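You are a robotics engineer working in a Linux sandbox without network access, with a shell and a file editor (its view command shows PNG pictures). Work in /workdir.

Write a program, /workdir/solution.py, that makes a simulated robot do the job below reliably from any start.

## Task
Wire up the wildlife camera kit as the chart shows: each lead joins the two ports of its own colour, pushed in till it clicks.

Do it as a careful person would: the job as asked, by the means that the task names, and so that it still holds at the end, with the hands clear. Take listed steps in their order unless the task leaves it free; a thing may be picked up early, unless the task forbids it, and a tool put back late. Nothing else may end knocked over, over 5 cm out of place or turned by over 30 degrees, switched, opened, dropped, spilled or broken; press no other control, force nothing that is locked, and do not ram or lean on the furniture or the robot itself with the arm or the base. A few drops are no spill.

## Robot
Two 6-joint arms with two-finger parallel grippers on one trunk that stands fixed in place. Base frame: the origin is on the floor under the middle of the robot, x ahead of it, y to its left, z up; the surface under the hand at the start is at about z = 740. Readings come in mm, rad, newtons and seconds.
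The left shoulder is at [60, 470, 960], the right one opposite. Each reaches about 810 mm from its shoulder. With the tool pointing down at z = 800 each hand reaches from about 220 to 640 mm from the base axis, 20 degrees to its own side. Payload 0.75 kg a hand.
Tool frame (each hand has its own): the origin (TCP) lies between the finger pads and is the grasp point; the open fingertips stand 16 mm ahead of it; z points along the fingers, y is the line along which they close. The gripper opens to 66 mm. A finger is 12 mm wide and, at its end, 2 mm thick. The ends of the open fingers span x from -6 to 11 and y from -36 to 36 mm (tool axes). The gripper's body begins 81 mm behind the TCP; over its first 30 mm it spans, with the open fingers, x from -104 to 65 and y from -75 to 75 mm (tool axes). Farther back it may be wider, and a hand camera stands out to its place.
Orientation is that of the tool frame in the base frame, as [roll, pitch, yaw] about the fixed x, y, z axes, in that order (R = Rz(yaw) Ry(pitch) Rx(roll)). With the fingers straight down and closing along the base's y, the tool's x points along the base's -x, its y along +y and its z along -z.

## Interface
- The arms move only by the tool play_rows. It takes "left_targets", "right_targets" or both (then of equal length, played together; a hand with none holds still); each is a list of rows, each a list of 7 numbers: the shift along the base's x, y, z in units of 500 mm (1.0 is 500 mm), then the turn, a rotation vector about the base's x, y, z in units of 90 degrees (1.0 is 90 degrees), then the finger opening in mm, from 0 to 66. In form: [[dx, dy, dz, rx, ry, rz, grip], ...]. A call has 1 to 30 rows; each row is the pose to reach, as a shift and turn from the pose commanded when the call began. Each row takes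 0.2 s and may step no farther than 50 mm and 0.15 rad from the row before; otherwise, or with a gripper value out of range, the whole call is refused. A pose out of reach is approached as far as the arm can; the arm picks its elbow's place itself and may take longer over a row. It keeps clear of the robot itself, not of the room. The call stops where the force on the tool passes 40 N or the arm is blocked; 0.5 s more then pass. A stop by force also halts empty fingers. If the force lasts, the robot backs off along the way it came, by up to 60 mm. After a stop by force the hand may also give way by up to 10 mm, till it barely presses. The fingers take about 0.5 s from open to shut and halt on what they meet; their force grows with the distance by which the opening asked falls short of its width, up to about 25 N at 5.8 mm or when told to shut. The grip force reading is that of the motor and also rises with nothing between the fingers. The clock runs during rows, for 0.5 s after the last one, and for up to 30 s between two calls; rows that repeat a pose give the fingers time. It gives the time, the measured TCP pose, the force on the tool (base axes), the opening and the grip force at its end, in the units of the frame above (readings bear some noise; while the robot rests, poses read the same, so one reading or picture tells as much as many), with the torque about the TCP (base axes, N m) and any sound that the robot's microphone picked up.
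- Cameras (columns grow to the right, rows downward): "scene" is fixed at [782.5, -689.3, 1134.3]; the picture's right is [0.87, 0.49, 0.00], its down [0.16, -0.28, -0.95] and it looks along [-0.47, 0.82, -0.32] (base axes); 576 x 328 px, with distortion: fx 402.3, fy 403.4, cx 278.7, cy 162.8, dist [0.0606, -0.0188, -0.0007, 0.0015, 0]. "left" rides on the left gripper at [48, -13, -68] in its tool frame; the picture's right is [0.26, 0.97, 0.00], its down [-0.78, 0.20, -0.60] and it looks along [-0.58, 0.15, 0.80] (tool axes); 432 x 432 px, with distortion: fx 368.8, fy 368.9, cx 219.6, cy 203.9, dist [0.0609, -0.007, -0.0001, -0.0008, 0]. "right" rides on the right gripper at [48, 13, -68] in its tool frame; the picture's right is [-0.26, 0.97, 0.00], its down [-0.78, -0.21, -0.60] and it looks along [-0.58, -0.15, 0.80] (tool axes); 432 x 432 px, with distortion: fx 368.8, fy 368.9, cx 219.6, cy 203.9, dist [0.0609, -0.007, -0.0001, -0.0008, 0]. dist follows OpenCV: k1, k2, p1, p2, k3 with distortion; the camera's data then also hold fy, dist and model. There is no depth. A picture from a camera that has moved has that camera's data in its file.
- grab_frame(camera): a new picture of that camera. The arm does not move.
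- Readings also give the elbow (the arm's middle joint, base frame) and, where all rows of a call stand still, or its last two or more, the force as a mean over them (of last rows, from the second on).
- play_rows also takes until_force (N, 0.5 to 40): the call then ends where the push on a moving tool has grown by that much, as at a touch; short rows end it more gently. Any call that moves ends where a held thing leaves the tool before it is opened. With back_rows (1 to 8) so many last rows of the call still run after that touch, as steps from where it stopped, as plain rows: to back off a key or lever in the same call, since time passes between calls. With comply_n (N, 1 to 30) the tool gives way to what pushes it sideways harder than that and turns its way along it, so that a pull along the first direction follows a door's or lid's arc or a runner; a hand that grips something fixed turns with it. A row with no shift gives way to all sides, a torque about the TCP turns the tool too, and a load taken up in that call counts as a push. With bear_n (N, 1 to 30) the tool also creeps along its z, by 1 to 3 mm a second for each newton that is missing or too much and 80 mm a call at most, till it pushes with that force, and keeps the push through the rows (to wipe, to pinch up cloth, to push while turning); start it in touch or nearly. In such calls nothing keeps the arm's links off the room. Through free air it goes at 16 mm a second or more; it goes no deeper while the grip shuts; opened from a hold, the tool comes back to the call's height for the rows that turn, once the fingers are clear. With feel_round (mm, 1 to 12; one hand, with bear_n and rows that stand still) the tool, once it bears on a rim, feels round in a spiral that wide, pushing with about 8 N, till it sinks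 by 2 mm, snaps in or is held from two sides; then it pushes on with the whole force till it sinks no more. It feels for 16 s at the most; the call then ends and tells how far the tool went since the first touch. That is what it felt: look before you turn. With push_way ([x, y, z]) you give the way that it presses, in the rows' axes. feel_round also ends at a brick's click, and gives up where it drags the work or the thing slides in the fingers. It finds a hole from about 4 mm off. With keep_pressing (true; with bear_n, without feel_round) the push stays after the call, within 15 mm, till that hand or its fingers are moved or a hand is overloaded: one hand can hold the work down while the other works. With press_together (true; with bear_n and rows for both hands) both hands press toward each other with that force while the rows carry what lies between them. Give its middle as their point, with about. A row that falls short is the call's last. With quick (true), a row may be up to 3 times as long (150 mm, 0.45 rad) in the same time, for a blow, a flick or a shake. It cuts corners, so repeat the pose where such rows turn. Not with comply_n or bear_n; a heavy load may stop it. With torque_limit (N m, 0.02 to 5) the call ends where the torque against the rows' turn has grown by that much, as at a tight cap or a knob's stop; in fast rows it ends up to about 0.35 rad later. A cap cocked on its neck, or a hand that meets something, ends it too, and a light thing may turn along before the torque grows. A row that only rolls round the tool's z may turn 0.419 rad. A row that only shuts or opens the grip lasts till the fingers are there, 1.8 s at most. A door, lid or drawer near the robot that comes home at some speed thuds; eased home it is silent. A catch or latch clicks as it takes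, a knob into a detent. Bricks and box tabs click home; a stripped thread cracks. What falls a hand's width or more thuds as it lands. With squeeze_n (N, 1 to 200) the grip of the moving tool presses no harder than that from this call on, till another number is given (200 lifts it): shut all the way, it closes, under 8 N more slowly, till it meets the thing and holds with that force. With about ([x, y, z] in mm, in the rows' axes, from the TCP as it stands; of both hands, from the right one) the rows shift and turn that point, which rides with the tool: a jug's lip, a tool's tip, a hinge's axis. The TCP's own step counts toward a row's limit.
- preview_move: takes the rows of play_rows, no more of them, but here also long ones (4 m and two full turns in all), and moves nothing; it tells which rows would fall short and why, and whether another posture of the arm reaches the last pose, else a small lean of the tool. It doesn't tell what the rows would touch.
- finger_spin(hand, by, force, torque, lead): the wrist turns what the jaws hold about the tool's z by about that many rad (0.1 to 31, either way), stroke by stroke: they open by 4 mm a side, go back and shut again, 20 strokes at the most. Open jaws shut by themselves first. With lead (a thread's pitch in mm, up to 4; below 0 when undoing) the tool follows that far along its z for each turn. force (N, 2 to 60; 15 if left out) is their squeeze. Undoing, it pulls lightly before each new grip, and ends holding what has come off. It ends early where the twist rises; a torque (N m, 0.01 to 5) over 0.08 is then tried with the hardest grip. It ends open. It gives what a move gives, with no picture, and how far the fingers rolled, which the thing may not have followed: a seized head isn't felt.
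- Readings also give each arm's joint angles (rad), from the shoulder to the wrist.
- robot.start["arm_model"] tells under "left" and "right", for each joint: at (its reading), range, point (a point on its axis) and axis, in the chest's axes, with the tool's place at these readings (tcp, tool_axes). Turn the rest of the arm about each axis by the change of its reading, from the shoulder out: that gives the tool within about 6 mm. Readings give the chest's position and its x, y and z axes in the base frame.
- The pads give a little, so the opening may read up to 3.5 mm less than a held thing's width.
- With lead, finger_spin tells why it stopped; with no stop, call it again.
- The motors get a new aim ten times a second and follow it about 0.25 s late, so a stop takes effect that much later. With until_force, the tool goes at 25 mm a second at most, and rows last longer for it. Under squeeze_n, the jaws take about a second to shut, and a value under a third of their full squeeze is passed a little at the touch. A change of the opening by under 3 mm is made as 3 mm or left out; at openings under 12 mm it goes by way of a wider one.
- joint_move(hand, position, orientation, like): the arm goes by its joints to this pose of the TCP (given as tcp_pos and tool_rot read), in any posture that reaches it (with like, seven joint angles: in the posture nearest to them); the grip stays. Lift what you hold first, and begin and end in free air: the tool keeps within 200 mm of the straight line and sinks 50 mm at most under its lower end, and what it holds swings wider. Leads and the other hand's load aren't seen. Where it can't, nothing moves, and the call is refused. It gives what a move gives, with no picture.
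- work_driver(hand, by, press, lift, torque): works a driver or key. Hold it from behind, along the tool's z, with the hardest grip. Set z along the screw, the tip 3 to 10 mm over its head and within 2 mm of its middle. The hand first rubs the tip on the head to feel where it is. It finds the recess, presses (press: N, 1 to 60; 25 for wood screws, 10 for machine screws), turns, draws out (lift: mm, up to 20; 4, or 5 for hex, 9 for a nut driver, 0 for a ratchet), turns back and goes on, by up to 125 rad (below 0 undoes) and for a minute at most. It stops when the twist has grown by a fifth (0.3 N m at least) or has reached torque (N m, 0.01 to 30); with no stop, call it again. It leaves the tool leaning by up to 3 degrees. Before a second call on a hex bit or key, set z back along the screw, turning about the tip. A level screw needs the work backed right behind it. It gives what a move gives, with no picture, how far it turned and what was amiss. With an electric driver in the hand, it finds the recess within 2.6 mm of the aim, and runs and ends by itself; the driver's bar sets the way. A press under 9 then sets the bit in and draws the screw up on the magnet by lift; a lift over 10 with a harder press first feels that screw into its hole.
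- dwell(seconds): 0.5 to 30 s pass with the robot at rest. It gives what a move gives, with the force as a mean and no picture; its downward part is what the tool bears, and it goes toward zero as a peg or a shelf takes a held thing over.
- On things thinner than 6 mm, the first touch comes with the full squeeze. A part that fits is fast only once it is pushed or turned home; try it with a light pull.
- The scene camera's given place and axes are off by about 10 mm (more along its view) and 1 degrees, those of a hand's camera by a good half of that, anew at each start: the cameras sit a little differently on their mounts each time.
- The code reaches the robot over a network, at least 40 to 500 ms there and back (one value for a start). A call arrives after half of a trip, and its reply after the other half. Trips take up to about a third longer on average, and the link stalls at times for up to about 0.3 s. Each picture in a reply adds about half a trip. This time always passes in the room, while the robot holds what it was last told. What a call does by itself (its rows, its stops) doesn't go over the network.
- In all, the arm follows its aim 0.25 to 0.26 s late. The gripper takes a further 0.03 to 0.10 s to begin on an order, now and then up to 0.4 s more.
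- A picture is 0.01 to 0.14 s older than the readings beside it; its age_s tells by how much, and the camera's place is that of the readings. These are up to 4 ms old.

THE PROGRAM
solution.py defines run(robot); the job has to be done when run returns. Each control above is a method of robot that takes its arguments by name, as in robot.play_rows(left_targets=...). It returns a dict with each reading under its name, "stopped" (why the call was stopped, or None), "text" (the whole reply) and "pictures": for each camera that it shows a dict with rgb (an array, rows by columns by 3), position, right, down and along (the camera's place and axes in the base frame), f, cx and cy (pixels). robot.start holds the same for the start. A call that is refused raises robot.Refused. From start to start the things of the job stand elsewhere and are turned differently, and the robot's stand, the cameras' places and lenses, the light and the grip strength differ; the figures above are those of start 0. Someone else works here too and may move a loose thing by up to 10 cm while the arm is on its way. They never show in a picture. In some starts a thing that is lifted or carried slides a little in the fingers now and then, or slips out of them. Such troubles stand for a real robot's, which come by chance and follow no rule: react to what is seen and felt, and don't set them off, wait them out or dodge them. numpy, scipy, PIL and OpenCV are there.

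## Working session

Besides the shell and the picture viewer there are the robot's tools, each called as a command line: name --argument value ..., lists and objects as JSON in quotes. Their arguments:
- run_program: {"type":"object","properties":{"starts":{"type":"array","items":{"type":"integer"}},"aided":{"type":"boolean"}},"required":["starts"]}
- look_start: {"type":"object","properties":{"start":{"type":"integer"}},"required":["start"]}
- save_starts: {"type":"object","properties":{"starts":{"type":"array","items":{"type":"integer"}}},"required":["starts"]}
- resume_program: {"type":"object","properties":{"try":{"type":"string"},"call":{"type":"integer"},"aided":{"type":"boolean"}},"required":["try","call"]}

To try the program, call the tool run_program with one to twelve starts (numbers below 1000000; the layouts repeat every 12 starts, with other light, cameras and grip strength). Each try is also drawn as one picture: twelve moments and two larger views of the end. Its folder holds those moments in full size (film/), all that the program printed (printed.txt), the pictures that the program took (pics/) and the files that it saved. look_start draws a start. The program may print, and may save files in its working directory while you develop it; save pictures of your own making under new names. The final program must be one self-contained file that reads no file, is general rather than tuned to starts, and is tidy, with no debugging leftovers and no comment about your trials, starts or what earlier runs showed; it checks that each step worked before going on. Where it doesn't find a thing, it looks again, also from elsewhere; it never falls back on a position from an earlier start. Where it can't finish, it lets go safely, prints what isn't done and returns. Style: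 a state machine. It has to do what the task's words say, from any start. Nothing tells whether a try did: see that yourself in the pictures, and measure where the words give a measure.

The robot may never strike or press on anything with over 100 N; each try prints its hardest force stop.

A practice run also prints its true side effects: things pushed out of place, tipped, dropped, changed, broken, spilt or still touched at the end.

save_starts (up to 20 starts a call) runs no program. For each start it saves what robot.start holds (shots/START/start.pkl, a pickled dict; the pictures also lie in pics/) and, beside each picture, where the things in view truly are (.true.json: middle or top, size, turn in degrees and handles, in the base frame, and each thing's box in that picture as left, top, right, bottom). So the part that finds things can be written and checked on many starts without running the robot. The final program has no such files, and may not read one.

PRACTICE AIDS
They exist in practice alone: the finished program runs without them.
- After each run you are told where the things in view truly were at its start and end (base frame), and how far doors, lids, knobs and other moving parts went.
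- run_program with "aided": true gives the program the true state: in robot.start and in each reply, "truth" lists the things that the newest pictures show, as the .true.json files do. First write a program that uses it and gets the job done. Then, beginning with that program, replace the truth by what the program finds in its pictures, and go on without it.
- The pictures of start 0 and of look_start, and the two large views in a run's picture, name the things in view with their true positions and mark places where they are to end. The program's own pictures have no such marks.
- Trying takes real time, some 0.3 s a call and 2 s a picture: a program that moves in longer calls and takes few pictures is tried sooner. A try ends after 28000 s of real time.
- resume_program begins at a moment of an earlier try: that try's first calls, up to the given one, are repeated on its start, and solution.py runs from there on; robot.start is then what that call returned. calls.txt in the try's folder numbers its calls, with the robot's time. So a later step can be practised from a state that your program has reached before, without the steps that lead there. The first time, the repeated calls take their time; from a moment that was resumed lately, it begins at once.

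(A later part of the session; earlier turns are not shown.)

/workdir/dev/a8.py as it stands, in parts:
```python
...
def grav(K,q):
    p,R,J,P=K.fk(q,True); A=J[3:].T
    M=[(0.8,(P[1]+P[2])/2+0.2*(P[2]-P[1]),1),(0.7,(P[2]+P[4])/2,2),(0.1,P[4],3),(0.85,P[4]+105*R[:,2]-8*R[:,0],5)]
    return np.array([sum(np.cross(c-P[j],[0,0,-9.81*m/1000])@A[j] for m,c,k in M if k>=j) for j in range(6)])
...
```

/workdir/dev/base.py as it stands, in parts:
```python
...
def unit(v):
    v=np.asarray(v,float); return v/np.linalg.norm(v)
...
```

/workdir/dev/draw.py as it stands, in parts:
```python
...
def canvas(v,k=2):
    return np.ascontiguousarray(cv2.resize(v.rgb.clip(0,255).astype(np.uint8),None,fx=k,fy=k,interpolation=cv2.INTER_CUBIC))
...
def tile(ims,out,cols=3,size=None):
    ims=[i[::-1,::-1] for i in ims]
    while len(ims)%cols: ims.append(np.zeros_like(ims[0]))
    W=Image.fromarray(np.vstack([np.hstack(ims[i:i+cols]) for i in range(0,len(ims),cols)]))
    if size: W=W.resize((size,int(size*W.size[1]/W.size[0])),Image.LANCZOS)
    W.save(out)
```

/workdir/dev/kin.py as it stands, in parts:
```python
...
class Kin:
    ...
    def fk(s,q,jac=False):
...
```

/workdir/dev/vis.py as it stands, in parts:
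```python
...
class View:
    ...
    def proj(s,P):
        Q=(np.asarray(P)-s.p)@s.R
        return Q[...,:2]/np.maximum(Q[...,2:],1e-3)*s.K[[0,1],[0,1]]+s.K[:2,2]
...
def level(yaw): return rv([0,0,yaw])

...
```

run_program --starts '[5]' --aided true

```text
start 5: the program ran to its end; ended at 287 s after 138 calls; force stops 3, the hardest at 48 N; side effects: none; picture: runs/007_start5/film.png
truly, at the start (base frame, mm): blue lead middle [260.0, -36.0, 744.0]; blue plug middle [260.0, 121.0, 747.0], turned -93.0 degrees; blue plug middle [260.0, -193.0, 747.0], turned -90.0 degrees; yellow lead middle [305.0, 30.0, 743.0]; yellow plug middle [269.0, 242.0, 747.0], turned -87.0 degrees; yellow plug middle [340.0, -182.0, 747.0], turned -80.0 degrees; red lead middle [377.0, -50.0, 744.0]; red plug middle [377.0, 115.0, 747.0], turned -89.0 degrees; red plug middle [377.0, -215.0, 747.0], turned -94.0 degrees; green lead middle [429.0, -28.0, 743.0]; green plug middle [415.0, 178.0, 747.0], turned -93.0 degrees; green plug middle [443.0, -235.0, 747.0], turned -90.0 degrees
truly, at the end (base frame, mm): blue lead middle [260.0, -36.0, 744.0]; blue plug middle [260.0, 121.0, 747.0], turned -93.0 degrees; blue plug middle [260.0, -193.0, 747.0], turned -90.0 degrees; yellow lead middle [305.0, 30.0, 743.0]; yellow plug middle [269.0, 242.0, 747.0], turned -87.0 degrees; yellow plug middle [340.0, -182.0, 747.0], turned -80.0 degrees; red lead middle [377.0, -50.0, 744.0]; red plug middle [377.0, 115.0, 747.0], turned -89.0 degrees; red plug middle [377.0, -215.0, 747.0], turned -94.0 degrees; green lead middle [429.0, -28.0, 743.0]; green plug middle [415.0, 178.0, 747.0], turned -93.0 degrees; green plug middle [443.0, -235.0, 747.0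], turned -90.0 degrees
from after the stop); the commanded pose is now the measured one
left 4 [349.2 420.  762.7] [-4.7, 1.6, 8.0] [0.03, 0.04, -0.08] [ -3.2  55.5 -16.9 -31.5 -23.7  34. ]
stopped in row 2 (left hand): the force on the tool passed its limit at 41 N (the readings are from after the stop); the commanded pose is now the measured one
left 5 [349.1 420.  762.8] [-3.7, 0.7, 6.6] [0.01, 0.01, -0.05] [ -5.2  86.2 -22.7 -54.4 -40.1  57.6]
left 6 [349.3 420.1 762.4] [-17.2, 4.7, 34.7] [0.05, 0.66, -0.02] [ -5.2 110.8 -31.1 -59.  -51.   64.8]
left 0 [351.2 419.5 794.1] [1.8, -0.6, 2.6] [0.12, 0.08, 0.12] [-16.2  47.1   4.2 -14.3 -65.2  22.4]
left 1 [350.2 420.2 788. ] [-1.1, -0.2, 2.8] [0.13, 0.06, 0.11] [-16.2  48.5   2.5 -18.4 -67.8  31.5]
left 2 [350.1 420.3 781.9] [-0.4, 0.4, 2.6] [0.12, 0.04, 0.15] [-16.2  50.1   0.3 -19.6 -65.9  31.6]
left 3 [349.2 420.7 775.9] [-0.8, 1.3, 3.1] [0.14, 0.07, 0.12] [-16.2  49.8  -2.3 -25.1 -66.6  31.9]
left 4 [349.1 421.2 770.2] [-1.5, 0.2, 2.9] [0.14, 0.04, 0.09] [-16.2  51.6  -5.4 -22.9 -66.   33.3]
left 5 [348.2 421.2 763.4] [-1.8, 0.6, 3.2] [0.12, 0.04, 0.12] [-16.2  49.6  -8.9 -24.8 -62.9  31.7]
left 6 [347.7 421.7 757. ] [-2.8, 1.3, 3.1] [0.13, 0.02, 0.15] [-16.2  49.6 -10.9 -22.9 -61.4  30.2]
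left 7 [347.3 422.4 753.4] [-8.5, 1.8, 14.8] [-0.07, 0.04, -0.04] [-17.2  56.7 -15.3 -26.2 -66.6  37.7]
left 8 [347.5 422.5 753. ] [-12.5, 0.5, 31.5] [-0.07, 0.2, 0.07] [-19.2  72.9 -16.1 -37.6 -81.3  52.2]
(array([ 2.6, -0.5, 13.1]), array([ 0.2, -0.5,  0.2]))
right 0 [ 349.8 -419.3  773.9] [1.6, -0.7, 2.2] [0.02, 0.19, 0.05] [  1.4  -4.7  -1.   30.    3.8 -29.5]
right 1 [ 348.7 -420.   767.2] [1.1, 0.9, 3.4] [0.02, 0.19, -0.04] [  1.4  -9.3  -2.4  28.5   8.9 -29.2]
right 2 [ 347.8 -420.2  761.3] [0.8, 0.5, 3.7] [0.04, 0.24, -0.01] [  1.4  -4.8  -6.3  21.1   5.9 -22.1]
right 3 [ 347.8 -420.5  759.9] [-13.9, -3.2, 32.3] [-0.04, 0.56, -0.03] [  3.4  15.8 -12.9  15.6   2.  -13.8]
right 0 [ 350.  -420.9  774.6] [1.0, 1.2, 2.1] [-0.12, 0.05, -0.13] [ -1.7  -2.8   1.1   7.1  -4.3 -11.4]
right 1 [ 348.4 -421.1  768.3] [0.6, 0.3, 3.0] [-0.18, 0.06, -0.11] [ 0.3 -3.3 -2.7 -0.9 -2.9 -5.4]
right 2 [ 347.6 -421.5  762.2] [-1.0, 0.7, 1.8] [-0.16, 0.06, -0.13] [ 0.3 -3.8 -4.9 -0.1 -3.  -3.2]
right 3 [ 346.4 -422.2  755.9] [-3.3, -1.1, 8.2] [-0.01, 0.06, -0.05] [-1.7 -4.  -7.5 -1.6 -3.7 -5. ]
right 4 [ 346.4 -422.4  755.5] [-9.1, -0.7, 27.3] [0.15, 0.17, -0.06] [ -4.7  13.8 -10.6  -4.4 -21.1  -1.6]
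(array([-1.7,  0. , -7.4]), array([-0.2,  1.4, -0.4]))
```

```bash
cd /workdir; head -8 runs/007_start5/printed.txt | cut -c1-250; cat > dev/a11.py <<'EOF'
for f in('base','vis','kin','mov','draw'): exec(open(f'dev/{f}.py').read())
np.set_printoptions(suppress=True,precision=1,linewidth=190)
exec(open('dev/a8.py').read().split('for run')[0].split('\n',2)[2])
am,out=pickle.load(open('runs/007_start5/out.pkl','rb'))
for h in('left','right'):
    K=Kin({'arm_model':am,'chest position':[0,0,960]},h)
    A=[o for o in out if o[0]==h and o[1]=='a']; B=[o for o in out if o[0]==h and o[1]=='b']
    for a,b in zip(A,B):
        ea,eb=(a[2]-a[4])*1e3,(b[2]-b[4])*1e3
        p,R=K.fk(a[2])
        print(h,np.round(a[2],2).tolist(),'g',grav(K,a[2])[1:5],'mid',(ea+eb)/2,'play',(ea-eb)/2*np.sign(a[3]),'dp',(a[5][0]+b[5][0])/2-p)
EOF
python3 dev/a11.py
```

```text
time_s: 1.9 left_tcp_pos: [260.7, 448.7, 1057.9] left_tool_rot: [3.139, -0.013, 3.141] left_contact_ (array([ 0.7, -1.3, -2.1]), array([ 0.1,  0.7, -0. ]))
time_s: 3.3 left_tcp_pos: [260.5, 448.8, 1057.5] left_tool_rot: [3.138, -0.014, 3.141] left_contact_ (array([ 0.7, -0.2, -1.9]), array([-0.2,  0.7, -0.1]))
left 0 [349.8 419.7 773.8] [0.8, 0.0, 2.2] [-0.02, 0.17, -0.09] [ 0.8 -4.7  4.1 -0.7 -9.2  5.3]
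left 1 [349.7 420.1 767.6] [1.7, 0.0, 3.2] [-0.05, 0.15, 0.05] [ 0.8 -5.3  2.8  4.9 -3.1 -2.4]
left 2 [349.4 420.2 762.6] [-2.8, 0.9, 12.3] [-0.02, 0.34, 0.04] [ 0.8 -0.7  0.8  1.4 -3.1 -1.2]
stopped in row 2 (left hand): the force on the tool passed its limit at 48 N (the readings are from after the stop); the commanded pose is now the measured one
left 3 [349.3 420.1 762.7] [-4.1, 0.2, 6.8] [0.0, 0.05, -0.05] [ -1.2  27.9  -8.7 -15.2 -10.   19.1]
stopped in row 2 (left hand): the force on the tool passed its limit at 44 N (the readings are from after the stop); the commanded pose is now the measured one
left [1.03, 0.34, 1.61, -0.02, 0.89, 0.05] g [7.3 3.9 0.  0.3] mid [ -1.7 -18.7  -9.4   2.4   1.3  -1.9] play [ 2.5 15.   9.5  3.   2.   2.5] dp [ -2.2   2.6 -12.4]
left [0.79, 0.04, 2.07, 0.01, 0.82, -0.06] g [ 5.1  3.5 -0.   0.3] mid [ -2.6 -15.3  -6.4   3.    0.   -4. ] play [ 5.  12.5 10.5  3.5  5.   4.5] dp [-2.4  2.1 -7.7]
left [0.64, 0.22, 1.84, 0.02, 0.9, -0.12] g [ 6.3  3.6 -0.   0.2] mid [  0.7 -17.6  -4.5  -1.   -1.4  -1.2] play [ 2.5 12.5  8.5  1.5  3.   6. ] dp [-2.7  1.8 -9.2]
left [0.55, -0.05, 2.18, -0.05, 0.98, 1.05] g [4.3 3.3 0.1 0.1] mid [  0.4 -11.4  -6.2   0.9   0.1   0.9] play [ 3.5 11.   6.5  1.   2.5  0.5] dp [-2.6  1.8 -4.7]
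left [0.6, -0.02, 2.14, -0.13, 0.79, 0.45] g [4.7 3.5 0.1 0.3] mid [ -0.4 -16.3  -5.1   0.1  -0.2  -2.8] play [ 2.5 11.   7.   2.5  4.   0.5] dp [-2.3  1.3 -7. ]
left [0.83, 0.2, 1.83, -0.32, 0.9, 1.0] g [6.2 3.7 0.2 0.2] mid [ -0.8 -15.9  -6.3   0.3  -4.5  -0. ] play [ 3.5 14.   8.   3.5  2.5  0. ] dp [-2.7  2.5 -8.7]
left [1.28, 0.76, 0.95, -0.43, 1.28, 1.27] g [9.4 4.  0.4 0.1] mid [  0.4 -19.3 -14.6  -4.    3.    2.7] play [ 2.  19.5  2.   5.5 -3.   4.5] dp [ -1.5   3.6 -15.9]
left [0.64, 0.11, 1.99, 0.01, 0.95, -0.1] g [ 5.5  3.4 -0.   0.1] mid [  1.2 -15.9  -6.3  -2.6   2.6   0.6] play [ 4.5 11.5  6.   5.  -1.   7. ] dp [-2.3  1.6 -7.2]
left [0.79, -0.11, 2.35, -0.23, 0.72, 0.83] g [3.8 3.2 0.1 0.2] mid [  1.6 -10.9  -7.5  -3.7  -1.    2.4] play [ 3.5 11.5  9.   2.   1.5  0.5] dp [-2.8  2.6 -5.4]
left [0.94, 0.2, 1.91, -0.55, 0.82, 1.3] g [6.1 3.5 0.3 0.1] mid [ -0.5 -17.   -4.9  -5.8  -2.7   4.7] play [ 3.5 14.   8.5  2.   2.5  5.5] dp [-2.6  2.1 -9. ]
right [1.06, 0.48, 1.34, -0.0, 1.32, 0.38] g [7.9 3.8 0.  0.1] mid [ -0.2 -15.7 -14.1  -0.6   5.   -0.4] play [ 0.  15.  10.   3.5  5.   5. ] dp [ -1.6  -2.9 -11.8]
right [1.19, 0.89, 0.6, -0.15, 1.61, 1.31] g [9.7 3.9 0.2 0.1] mid [ -1.2 -13.9 -30.9  -0.5   9.3  -5.9] play [ 1.  22.  -7.   1.   9.   1.5] dp [ -2.7  -3.6 -17.4]
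right [0.78, 0.01, 2.23, 0.23, 0.43, -0.39] g [ 4.8  3.4 -0.1  0.4] mid [  1.3 -13.7  -8.3 -10.3  -1.1  10.5] play [0.5 9.5 4.  5.5 8.  5. ] dp [-2.8 -2.5 -7.6]
right [0.74, 0.21, 1.86, -0.5, 1.24, 2.02] g [ 5.9  3.2  0.4 -0.2] mid [ -0.8 -14.1 -11.6  -0.9   5.2  -5.9] play [ 2.  14.   7.   2.   4.   4.5] dp [-3.1 -1.7 -8.2]
right [0.95, 0.3, 1.77, -0.14, 0.67, 0.3] g [6.9 3.8 0.1 0.4] mid [ -1.1 -14.3 -14.9   3.    6.4  -4.2] play [ 2.5 13.5  7.  -0.   4.5  3. ] dp [ -3.2  -3.4 -11.7]
right [0.89, 0.46, 1.43, -0.4, 1.45, 2.07] g [ 7.5  3.5  0.4 -0.2] mid [  0.8 -20.9  -6.1  -2.2   3.3  -1.9] play [ 1.  15.   7.   4.5  2.5  5.5] dp [ -1.3  -1.6 -10.7]
right [1.1, 0.89, 0.8, -0.34, 1.75, 2.28] g [ 9.4  3.5  0.3 -0.3] mid [ -0.6 -21.2 -14.1  -4.    4.5  -6.9] play [ 0.5 15.5  4.5  3.   5.5  3. ] dp [ -2.5  -2.9 -14.4]
right [0.45, -0.05, 2.35, 0.58, 0.54, -1.13] g [ 4.2  3.2 -0.2  0.2] mid [ -0.6  -9.6 -11.5  -5.3   2.6   6.7] play [ 5.5  9.5  8.  -0.   2.5 -2.5] dp [-4.  -1.7 -6.3]
right [1.11, 0.81, 0.86, -0.25, 1.28, 0.95] g [9.6 4.  0.3 0.2] mid [ -2.8 -24.1  -8.2   0.2   2.   -3.6] play [ 0.  19.   7.   3.   2.5  1. ] dp [ -2.5  -1.8 -16.9]
right [0.98, 0.22, 1.85, 0.07, 0.72, -0.17] g [ 6.4  3.7 -0.   0.4] mid [ -0.6 -16.4 -10.1  -0.7   0.7  -0.8] play [ 1.  12.   8.  -2.   3.5 -2.5] dp [ -2.3  -3.1 -10.5]
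```

```bash
cd /workdir
cat > dev/a12.py <<'EOF'
for f in('base','vis','kin','mov','draw'): exec(open(f'dev/{f}.py').read())
np.set_printoptions(suppress=True,precision=1,linewidth=190)
run='006_start0'
PL,V,st,ty,ports=pickle.load(open(f'dev/ba_{run}.pkl','rb'))
rec=pickle.load(open(f'runs/{run}/rec.pkl','rb')); P=[r['pictures'][kw['camera']] for n,kw,r in rec if n=='grab_frame']
Rr=level(np.radians(45)); ports.sort(key=lambda p:(p[1][:3]@Rr)[1])
# boxes: (port index, x0,x1,y0,y1,z0,z1) relative to port at table level
def box(x0,x1,y0,y1,z0,z1,z2=None,x2=None):
    C=np.array([[x,y,z] for x in(x0,x1) for y in(y0,y1) for z in(z0,z1)],float)
    if z2 is not None: C[4:,2]+=z2-z1
    return C
M=[(0,box(0,60,-38,38,0,132)),(0,box(-8,66,-44,44,132,136)),(1,box(0,60,-36,36,0,62)),(1,box(8,55,-50,50,62,66,115)),(2,box(0,130,-27,168,0,64)),(6,box(0,80,-33,33,0,76)),(7,box(0,70,-36,36,0,62)),(7,box(-12,75,-52,52,64,68,108))]
E=[(a,b) for a in range(8) for b in range(a) if bin(a^b).count('1')==1]
def pick(i,side):
    best=[]
    for k,v in enumerate(V):
        q=(ports[i][1][:3]+[0,0,35]-v['pt'])@v['Rt']; d=unit(ports[i][1][:3]-v['pt'])@Rr
        if q[2]>0 and abs(q[0]/q[2])<.3 and abs(q[1]/q[2])<.33 and len(v['obs'])>3: best.append((abs(d[1])*side-q[2]/600,k))
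    return max(best)[1]
ims=[]
for i in(0,1,7):
  for side in(1,-1):
    k=pick(i,side); v=View(P[k]); v.p=V[k]['pt']; v.R=V[k]['Rt']; v.rgb=255*(v.rgb/255)**.7; im=canvas(v)
    for j,C in M:
        uv=(v.proj(np.r_[ports[j][1][:2],740]+C@Rr.T)*2+.5).clip(-3000,3000).astype(int)
        for a,b in E: cv2.line(im,tuple(uv[a]),tuple(uv[b]),(255,0,255),1)
    ims.append(im)
tile(ims,'pics/s.png',3,1800)
EOF
python3 dev/a12.py
```

```text
Traceback (most recent call last):
  File "/workdir/dev/a12.py", line 23, in <module>
    k=pick(i,side); v=View(P[k]); v.p=V[k]['pt']; v.R=V[k]['Rt']; v.rgb=255*(v.rgb/255)**.7; im=canvas(v)
  File "/workdir/dev/a12.py", line 19, in pick
    return max(best)[1]
           ~~~^^^^^^
ValueError: max() iterable argument is empty
```

View /workdir/pics/s.png

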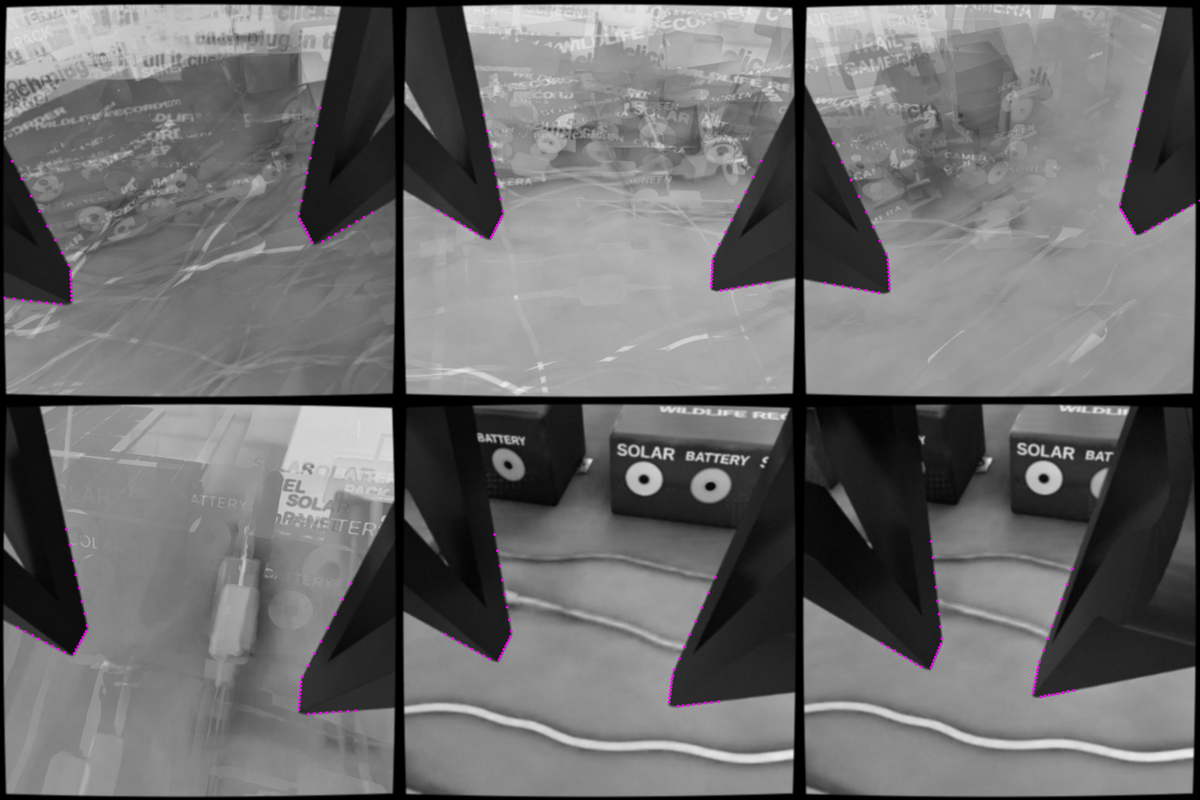

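```bash
cd /workdir; ls -la . dev runs; wc -l dev/*.py
```

```text
.:
total 48
drwxr-xr-x  7 agent agent  4096 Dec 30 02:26 .
drwxr-xr-x 22 root  root   4096 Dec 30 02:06 ..
drwxr-xr-x  2 agent agent  4096 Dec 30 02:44 dev
drwxr-xr-x  2 agent agent  4096 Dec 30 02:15 pics
drwxr-xr-x  9 agent agent  4096 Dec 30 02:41 runs
drwxr-xr-x 34 agent agent  4096 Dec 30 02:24 shots
-rw-r--r--  1 agent agent 16138 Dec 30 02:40 solution.py
drwxr-xr-x  3 agent agent  4096 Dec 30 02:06 start0

dev:
total 3776
drwxr-xr-x 2 agent agent   4096 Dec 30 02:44 .
drwxr-xr-x 7 agent agent   4096 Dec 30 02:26 ..
-rw-r--r-- 1 agent agent   1351 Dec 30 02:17 a1.py
-rw-r--r-- 1 agent agent   3343 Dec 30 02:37 a10.py
-rw-r--r-- 1 agent agent    671 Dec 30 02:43 a11.py
-rw-r--r-- 1 agent agent   1633 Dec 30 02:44 a12.py
-rw-r--r-- 1 agent agent   1076 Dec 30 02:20 a2.py
-rw-r--r-- 1 agent agent    940 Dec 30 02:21 a3.py
-rw-r--r-- 1 agent agent   1675 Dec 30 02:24 a4.py
-rw-r--r-- 1 agent agent   1243 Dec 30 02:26 a5.py
-rw-r--r-- 1 agent agent   2413 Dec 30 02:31 a6.py
-rw-r--r-- 1 agent agent   3479 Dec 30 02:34 a7.py
-rw-r--r-- 1 agent agent   2387 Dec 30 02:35 a8.py
-rw-r--r-- 1 agent agent    807 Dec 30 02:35 a9.py
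-rw-r--r-- 1 agent agent 664069 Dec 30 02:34 ba_006_start0.pkl
-rw-r--r-- 1 agent agent 599036 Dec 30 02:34 ba_006_start18.pkl
-rw-r--r-- 1 agent agent 654474 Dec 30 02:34 ba_006_start3.pkl
-rw-r--r-- 1 agent agent   2223 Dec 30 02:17 base.py
-rw-r--r-- 1 agent agent    921 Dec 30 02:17 cam.py
-rw-r--r-- 1 agent agent    645 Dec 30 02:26 draw.py
-rw-r--r-- 1 agent agent   1166 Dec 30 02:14 exp1.py
-rw-r--r-- 1 agent agent   1475 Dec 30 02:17 exp2.py
-rw-r--r-- 1 agent agent   1743 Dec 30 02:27 exp3.py
-rw-r--r-- 1 agent agent   2136 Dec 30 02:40 exp4.py
-rw-r--r-- 1 agent agent   1192 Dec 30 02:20 kin.py
-rw-r--r-- 1 agent agent   1792 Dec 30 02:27 mov.py
-rw-r--r-- 1 agent agent 631328 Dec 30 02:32 obs_006_start0.pkl
-rw-r--r-- 1 agent agent 566370 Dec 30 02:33 obs_006_start18.pkl
-rw-r--r-- 1 agent agent 622663 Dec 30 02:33 obs_006_start3.pkl
-rw-r--r-- 1 agent agent    621 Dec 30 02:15 sheet.py
-rw-r--r-- 1 agent agent   8795 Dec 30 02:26 vis.py

runs:
total 36
drwxr-xr-x 9 agent agent 4096 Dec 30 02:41 .
drwxr-xr-x 7 agent agent 4096 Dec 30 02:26 ..
drwxr-xr-x 3 agent agent 4096 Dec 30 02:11 002_start1
drwxr-xr-x 4 agent agent 4096 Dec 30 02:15 003_start5
drwxr-xr-x 4 agent agent 4096 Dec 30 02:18 004_start5
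drwxr-xr-x 4 agent agent 4096 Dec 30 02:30 006_start0
drwxr-xr-x 4 agent agent 4096 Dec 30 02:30 006_start18
drwxr-xr-x 4 agent agent 4096 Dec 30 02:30 006_start3
drwxr-xr-x 4 agent agent 4096 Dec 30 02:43 007_start5
   24 dev/a1.py
   52 dev/a10.py
   11 dev/a11.py
   28 dev/a12.py
   20 dev/a2.py
   18 dev/a3.py
   23 dev/a4.py
   20 dev/a5.py
   38 dev/a6.py
   55 dev/a7.py
   27 dev/a8.py
   13 dev/a9.py
   55 dev/base.py
   17 dev/cam.py
   12 dev/draw.py
   30 dev/exp1.py
   37 dev/exp2.py
   29 dev/exp3.py
   34 dev/exp4.py
   27 dev/kin.py
   33 dev/mov.py
   14 dev/sheet.py
  173 dev/vis.py
  790 total
```

```bash
cd /workdir; cat dev/base.py dev/kin.py dev/mov.py
```

```text
import math, time, pickle
import numpy as np
import cv2
from scipy.spatial.transform import Rotation as Rot

def rv(v): return Rot.from_rotvec(np.asarray(v,float)).as_matrix()
def log(R): return Rot.from_matrix(R).as_rotvec()
def rpy(R): return Rot.from_matrix(R).as_euler('xyz')
def from_rpy(a): return Rot.from_euler('xyz',a).as_matrix()
def unit(v):
    v=np.asarray(v,float); return v/np.linalg.norm(v)
def tool_R(yaw,tilt):
    f=np.array([math.cos(yaw),math.sin(yaw),0.]); up=np.array([0,0,1.])
    z=f*math.sin(tilt)-up*math.cos(tilt)
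    y=np.cross(up,f)
    return np.column_stack([np.cross(y,z),y,z])

class Bot:
    def __init__(s,robot):
        s.r=robot; s.last=robot.start; s.n=0; s.rec=[]
        s.grip={h:min(66,robot.start[h+'_width']) for h in('left','right')}
        s.keep('start',{},robot.start)
    def keep(s,name,kw,rep):
        d={k:v for k,v in rep.items()}
        s.rec.append((name,kw,d))
    def call(s,name,**kw):
        t=time.time()
        rep=getattr(s.r,name)(**kw)
        s.keep(name,kw,rep)
        if 'left_tcp_pos' in rep: s.last=rep
        s.dt=time.time()-t
        return rep
    def save(s,fn='rec.pkl'):
        pickle.dump(s.rec,open(fn,'wb'))
    def pose(s,h):
        return np.array(s.last[h+'_tcp_pos'],float),from_rpy(s.last[h+'_tool_rot'])
    def rel(s,h,dp,dr=(0,0,0),grip=None,step=30,astep=0.12,hold=0,**kw):
        if grip is not None: s.grip[h]=grip
        dp=np.asarray(dp,float); dr=np.asarray(dr,float)
        n=int(max(1,math.ceil(np.linalg.norm(dp)/step),math.ceil(np.linalg.norm(dr)/astep)))
        n=min(n,30-hold)
        rows=[list(dp*(i/n)/500)+list(dr*(i/n)/(math.pi/2))+[s.grip[h]] for i in list(range(1,n+1))+[n]*hold]
        rows=[[float(x) for x in r] for r in rows]
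        return s.call('play_rows',**{h+'_targets':rows},**kw)
    def to(s,h,p,R,**kw):
        p0,R0=s.pose(h)
        return s.rel(h,np.asarray(p,float)-p0,log(R@R0.T),**kw)
    def err(s,h,p,R):
        p0,R0=s.pose(h)
        return np.round(p0-p,1),np.round(np.degrees(log(R0@R.T)),1)
    def at(s,h,p,R,n=2,**kw):
        for i in range(n): rep=s.to(h,p,R,**kw)
        return rep
    def pic(s,h):
        return Cam(s.call('grab_frame',camera=h)['pictures'][h])
J6=[0,1,3,4,5,6]
class Kin:
    def __init__(s,start,h):
        m=start['arm_model'][h]
        o=np.array(start['chest position'],float); o=np.round(o/10)*10
        s.q0=np.array(m['at'])[J6]; s.lim=np.array(m['range'])[J6]
        s.pt=np.array(m['point'])[J6]+o; s.ax=np.array([unit(a) for a in np.array(m['axis'])[J6]])
        s.p0=np.array(m['tcp'])+o
        u,_,vt=np.linalg.svd(np.array(m['tool_axes']).T); s.R0=u@vt
    def fk(s,q,jac=False):
        R=np.eye(3); t=np.zeros(3); P=[];A=[]
        for i in range(6):
            P.append(R@s.pt[i]+t); A.append(R@s.ax[i])
            Ri=rv(s.ax[i]*(q[i]-s.q0[i])); t=t+R@(s.pt[i]-Ri@s.pt[i]); R=R@Ri
        p=R@s.p0+t; R=R@s.R0
        if not jac: return p,R
        A=np.array(A);P=np.array(P)
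        return p,R,np.vstack([np.cross(A,p-P).T,A.T]),P
    def ik(s,p,R,q):
        q=np.array(q,float)
        for i in range(40):
            p1,R1,J,_=s.fk(q,True)
            e=np.r_[p-p1,200*log(R@R1.T)]
            if np.linalg.norm(e)<0.01: break
            J=J*np.array([1,1,1,200,200,200])[:,None]
            dq=np.linalg.solve(J.T@J+4*np.eye(6),J.T@e); q+=dq*min(1,0.5/np.abs(dq).max())
        return q,np.linalg.norm(e)
def wrap(a): return (a+np.pi)%(2*np.pi)-np.pi
def heading(R): return math.atan2(-R[0,1],R[1,1])
class Arm:
    def __init__(s,bot,h):
        s.b=bot; s.h=h; s.K=Kin(bot.last,h); s.grip=66.
        s.play=np.array([3,15,8,3,3,3])*1e-3; s.side=np.zeros(6)
    def pose(s): return s.b.pose(s.h)
    def q(s): return np.array(s.b.last[s.h+'_joint angles'])[J6]
    def bearing(s,p): return math.atan2(p[1]-s.K.pt[0][1],p[0]-s.K.pt[0][0])
    def unwrap(s,p,R):
        b=s.bearing(p-200*R[:,2]); return b+wrap(heading(R)-b)
    def send(s,poses,hold=0,**kw):
        p0,R0=s.pose()
        rows=[[float(x) for x in (*((p-p0)/500),*(log(R@R0.T)/(np.pi/2)),s.grip)] for p,R in poses]
        return s.b.call('play_rows',**{s.h+'_targets':rows+rows[-1:]*hold},**kw)
    def go(s,p,R,step=30,turn=0.11,**kw):
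        while True:
            p0,R0=s.pose(); y0,y1=s.unwrap(p0,R0),s.unwrap(p,R)
            B0=level(-y0)@R0; d=log(level(-y1)@R@B0.T)
            n=int(max(1,math.ceil(np.linalg.norm(p-p0)/step),math.ceil(math.hypot(y1-y0,np.linalg.norm(d))/turn)))
            poses=[(p0+(p-p0)*t,level(y0+(y1-y0)*t)@rv(d*t)@B0) for t in np.arange(1,min(n,26)+1)/n]
            rep=s.send(poses,**kw)
            if n<=26 or rep['stopped']: return rep
    def reach(s,p,R):
        b=s.bearing(p-200*R[:,2]); sg=-s.K.ax[0][2]
        q=np.array([-sg*b,0.7,1.1,0,1.2,sg*wrap(heading(R)-b)]); q[5]*=s.K.ax[5][2]*sg/abs(s.K.ax[5][2])
        q,e=s.K.ik(p,R,q)
        return q,e<0.5 and (q>s.K.lim[:,0]+0.08).all() and (q<s.K.lim[:,1]-0.08).all() and q[2]>0.3 and q[4]>0.2
    def joints(s,dq,n=3,**kw):
        q=s.q(); p0,R0=s.pose(); pa,Ra=s.K.fk(q); poses=[]
        for t in np.arange(1,n+1)/n:
            pb,Rb=s.K.fk(q+t*dq); poses.append((p0+pb-pa,Rb@Ra.T@R0))
        return s.send(poses,**kw)
```

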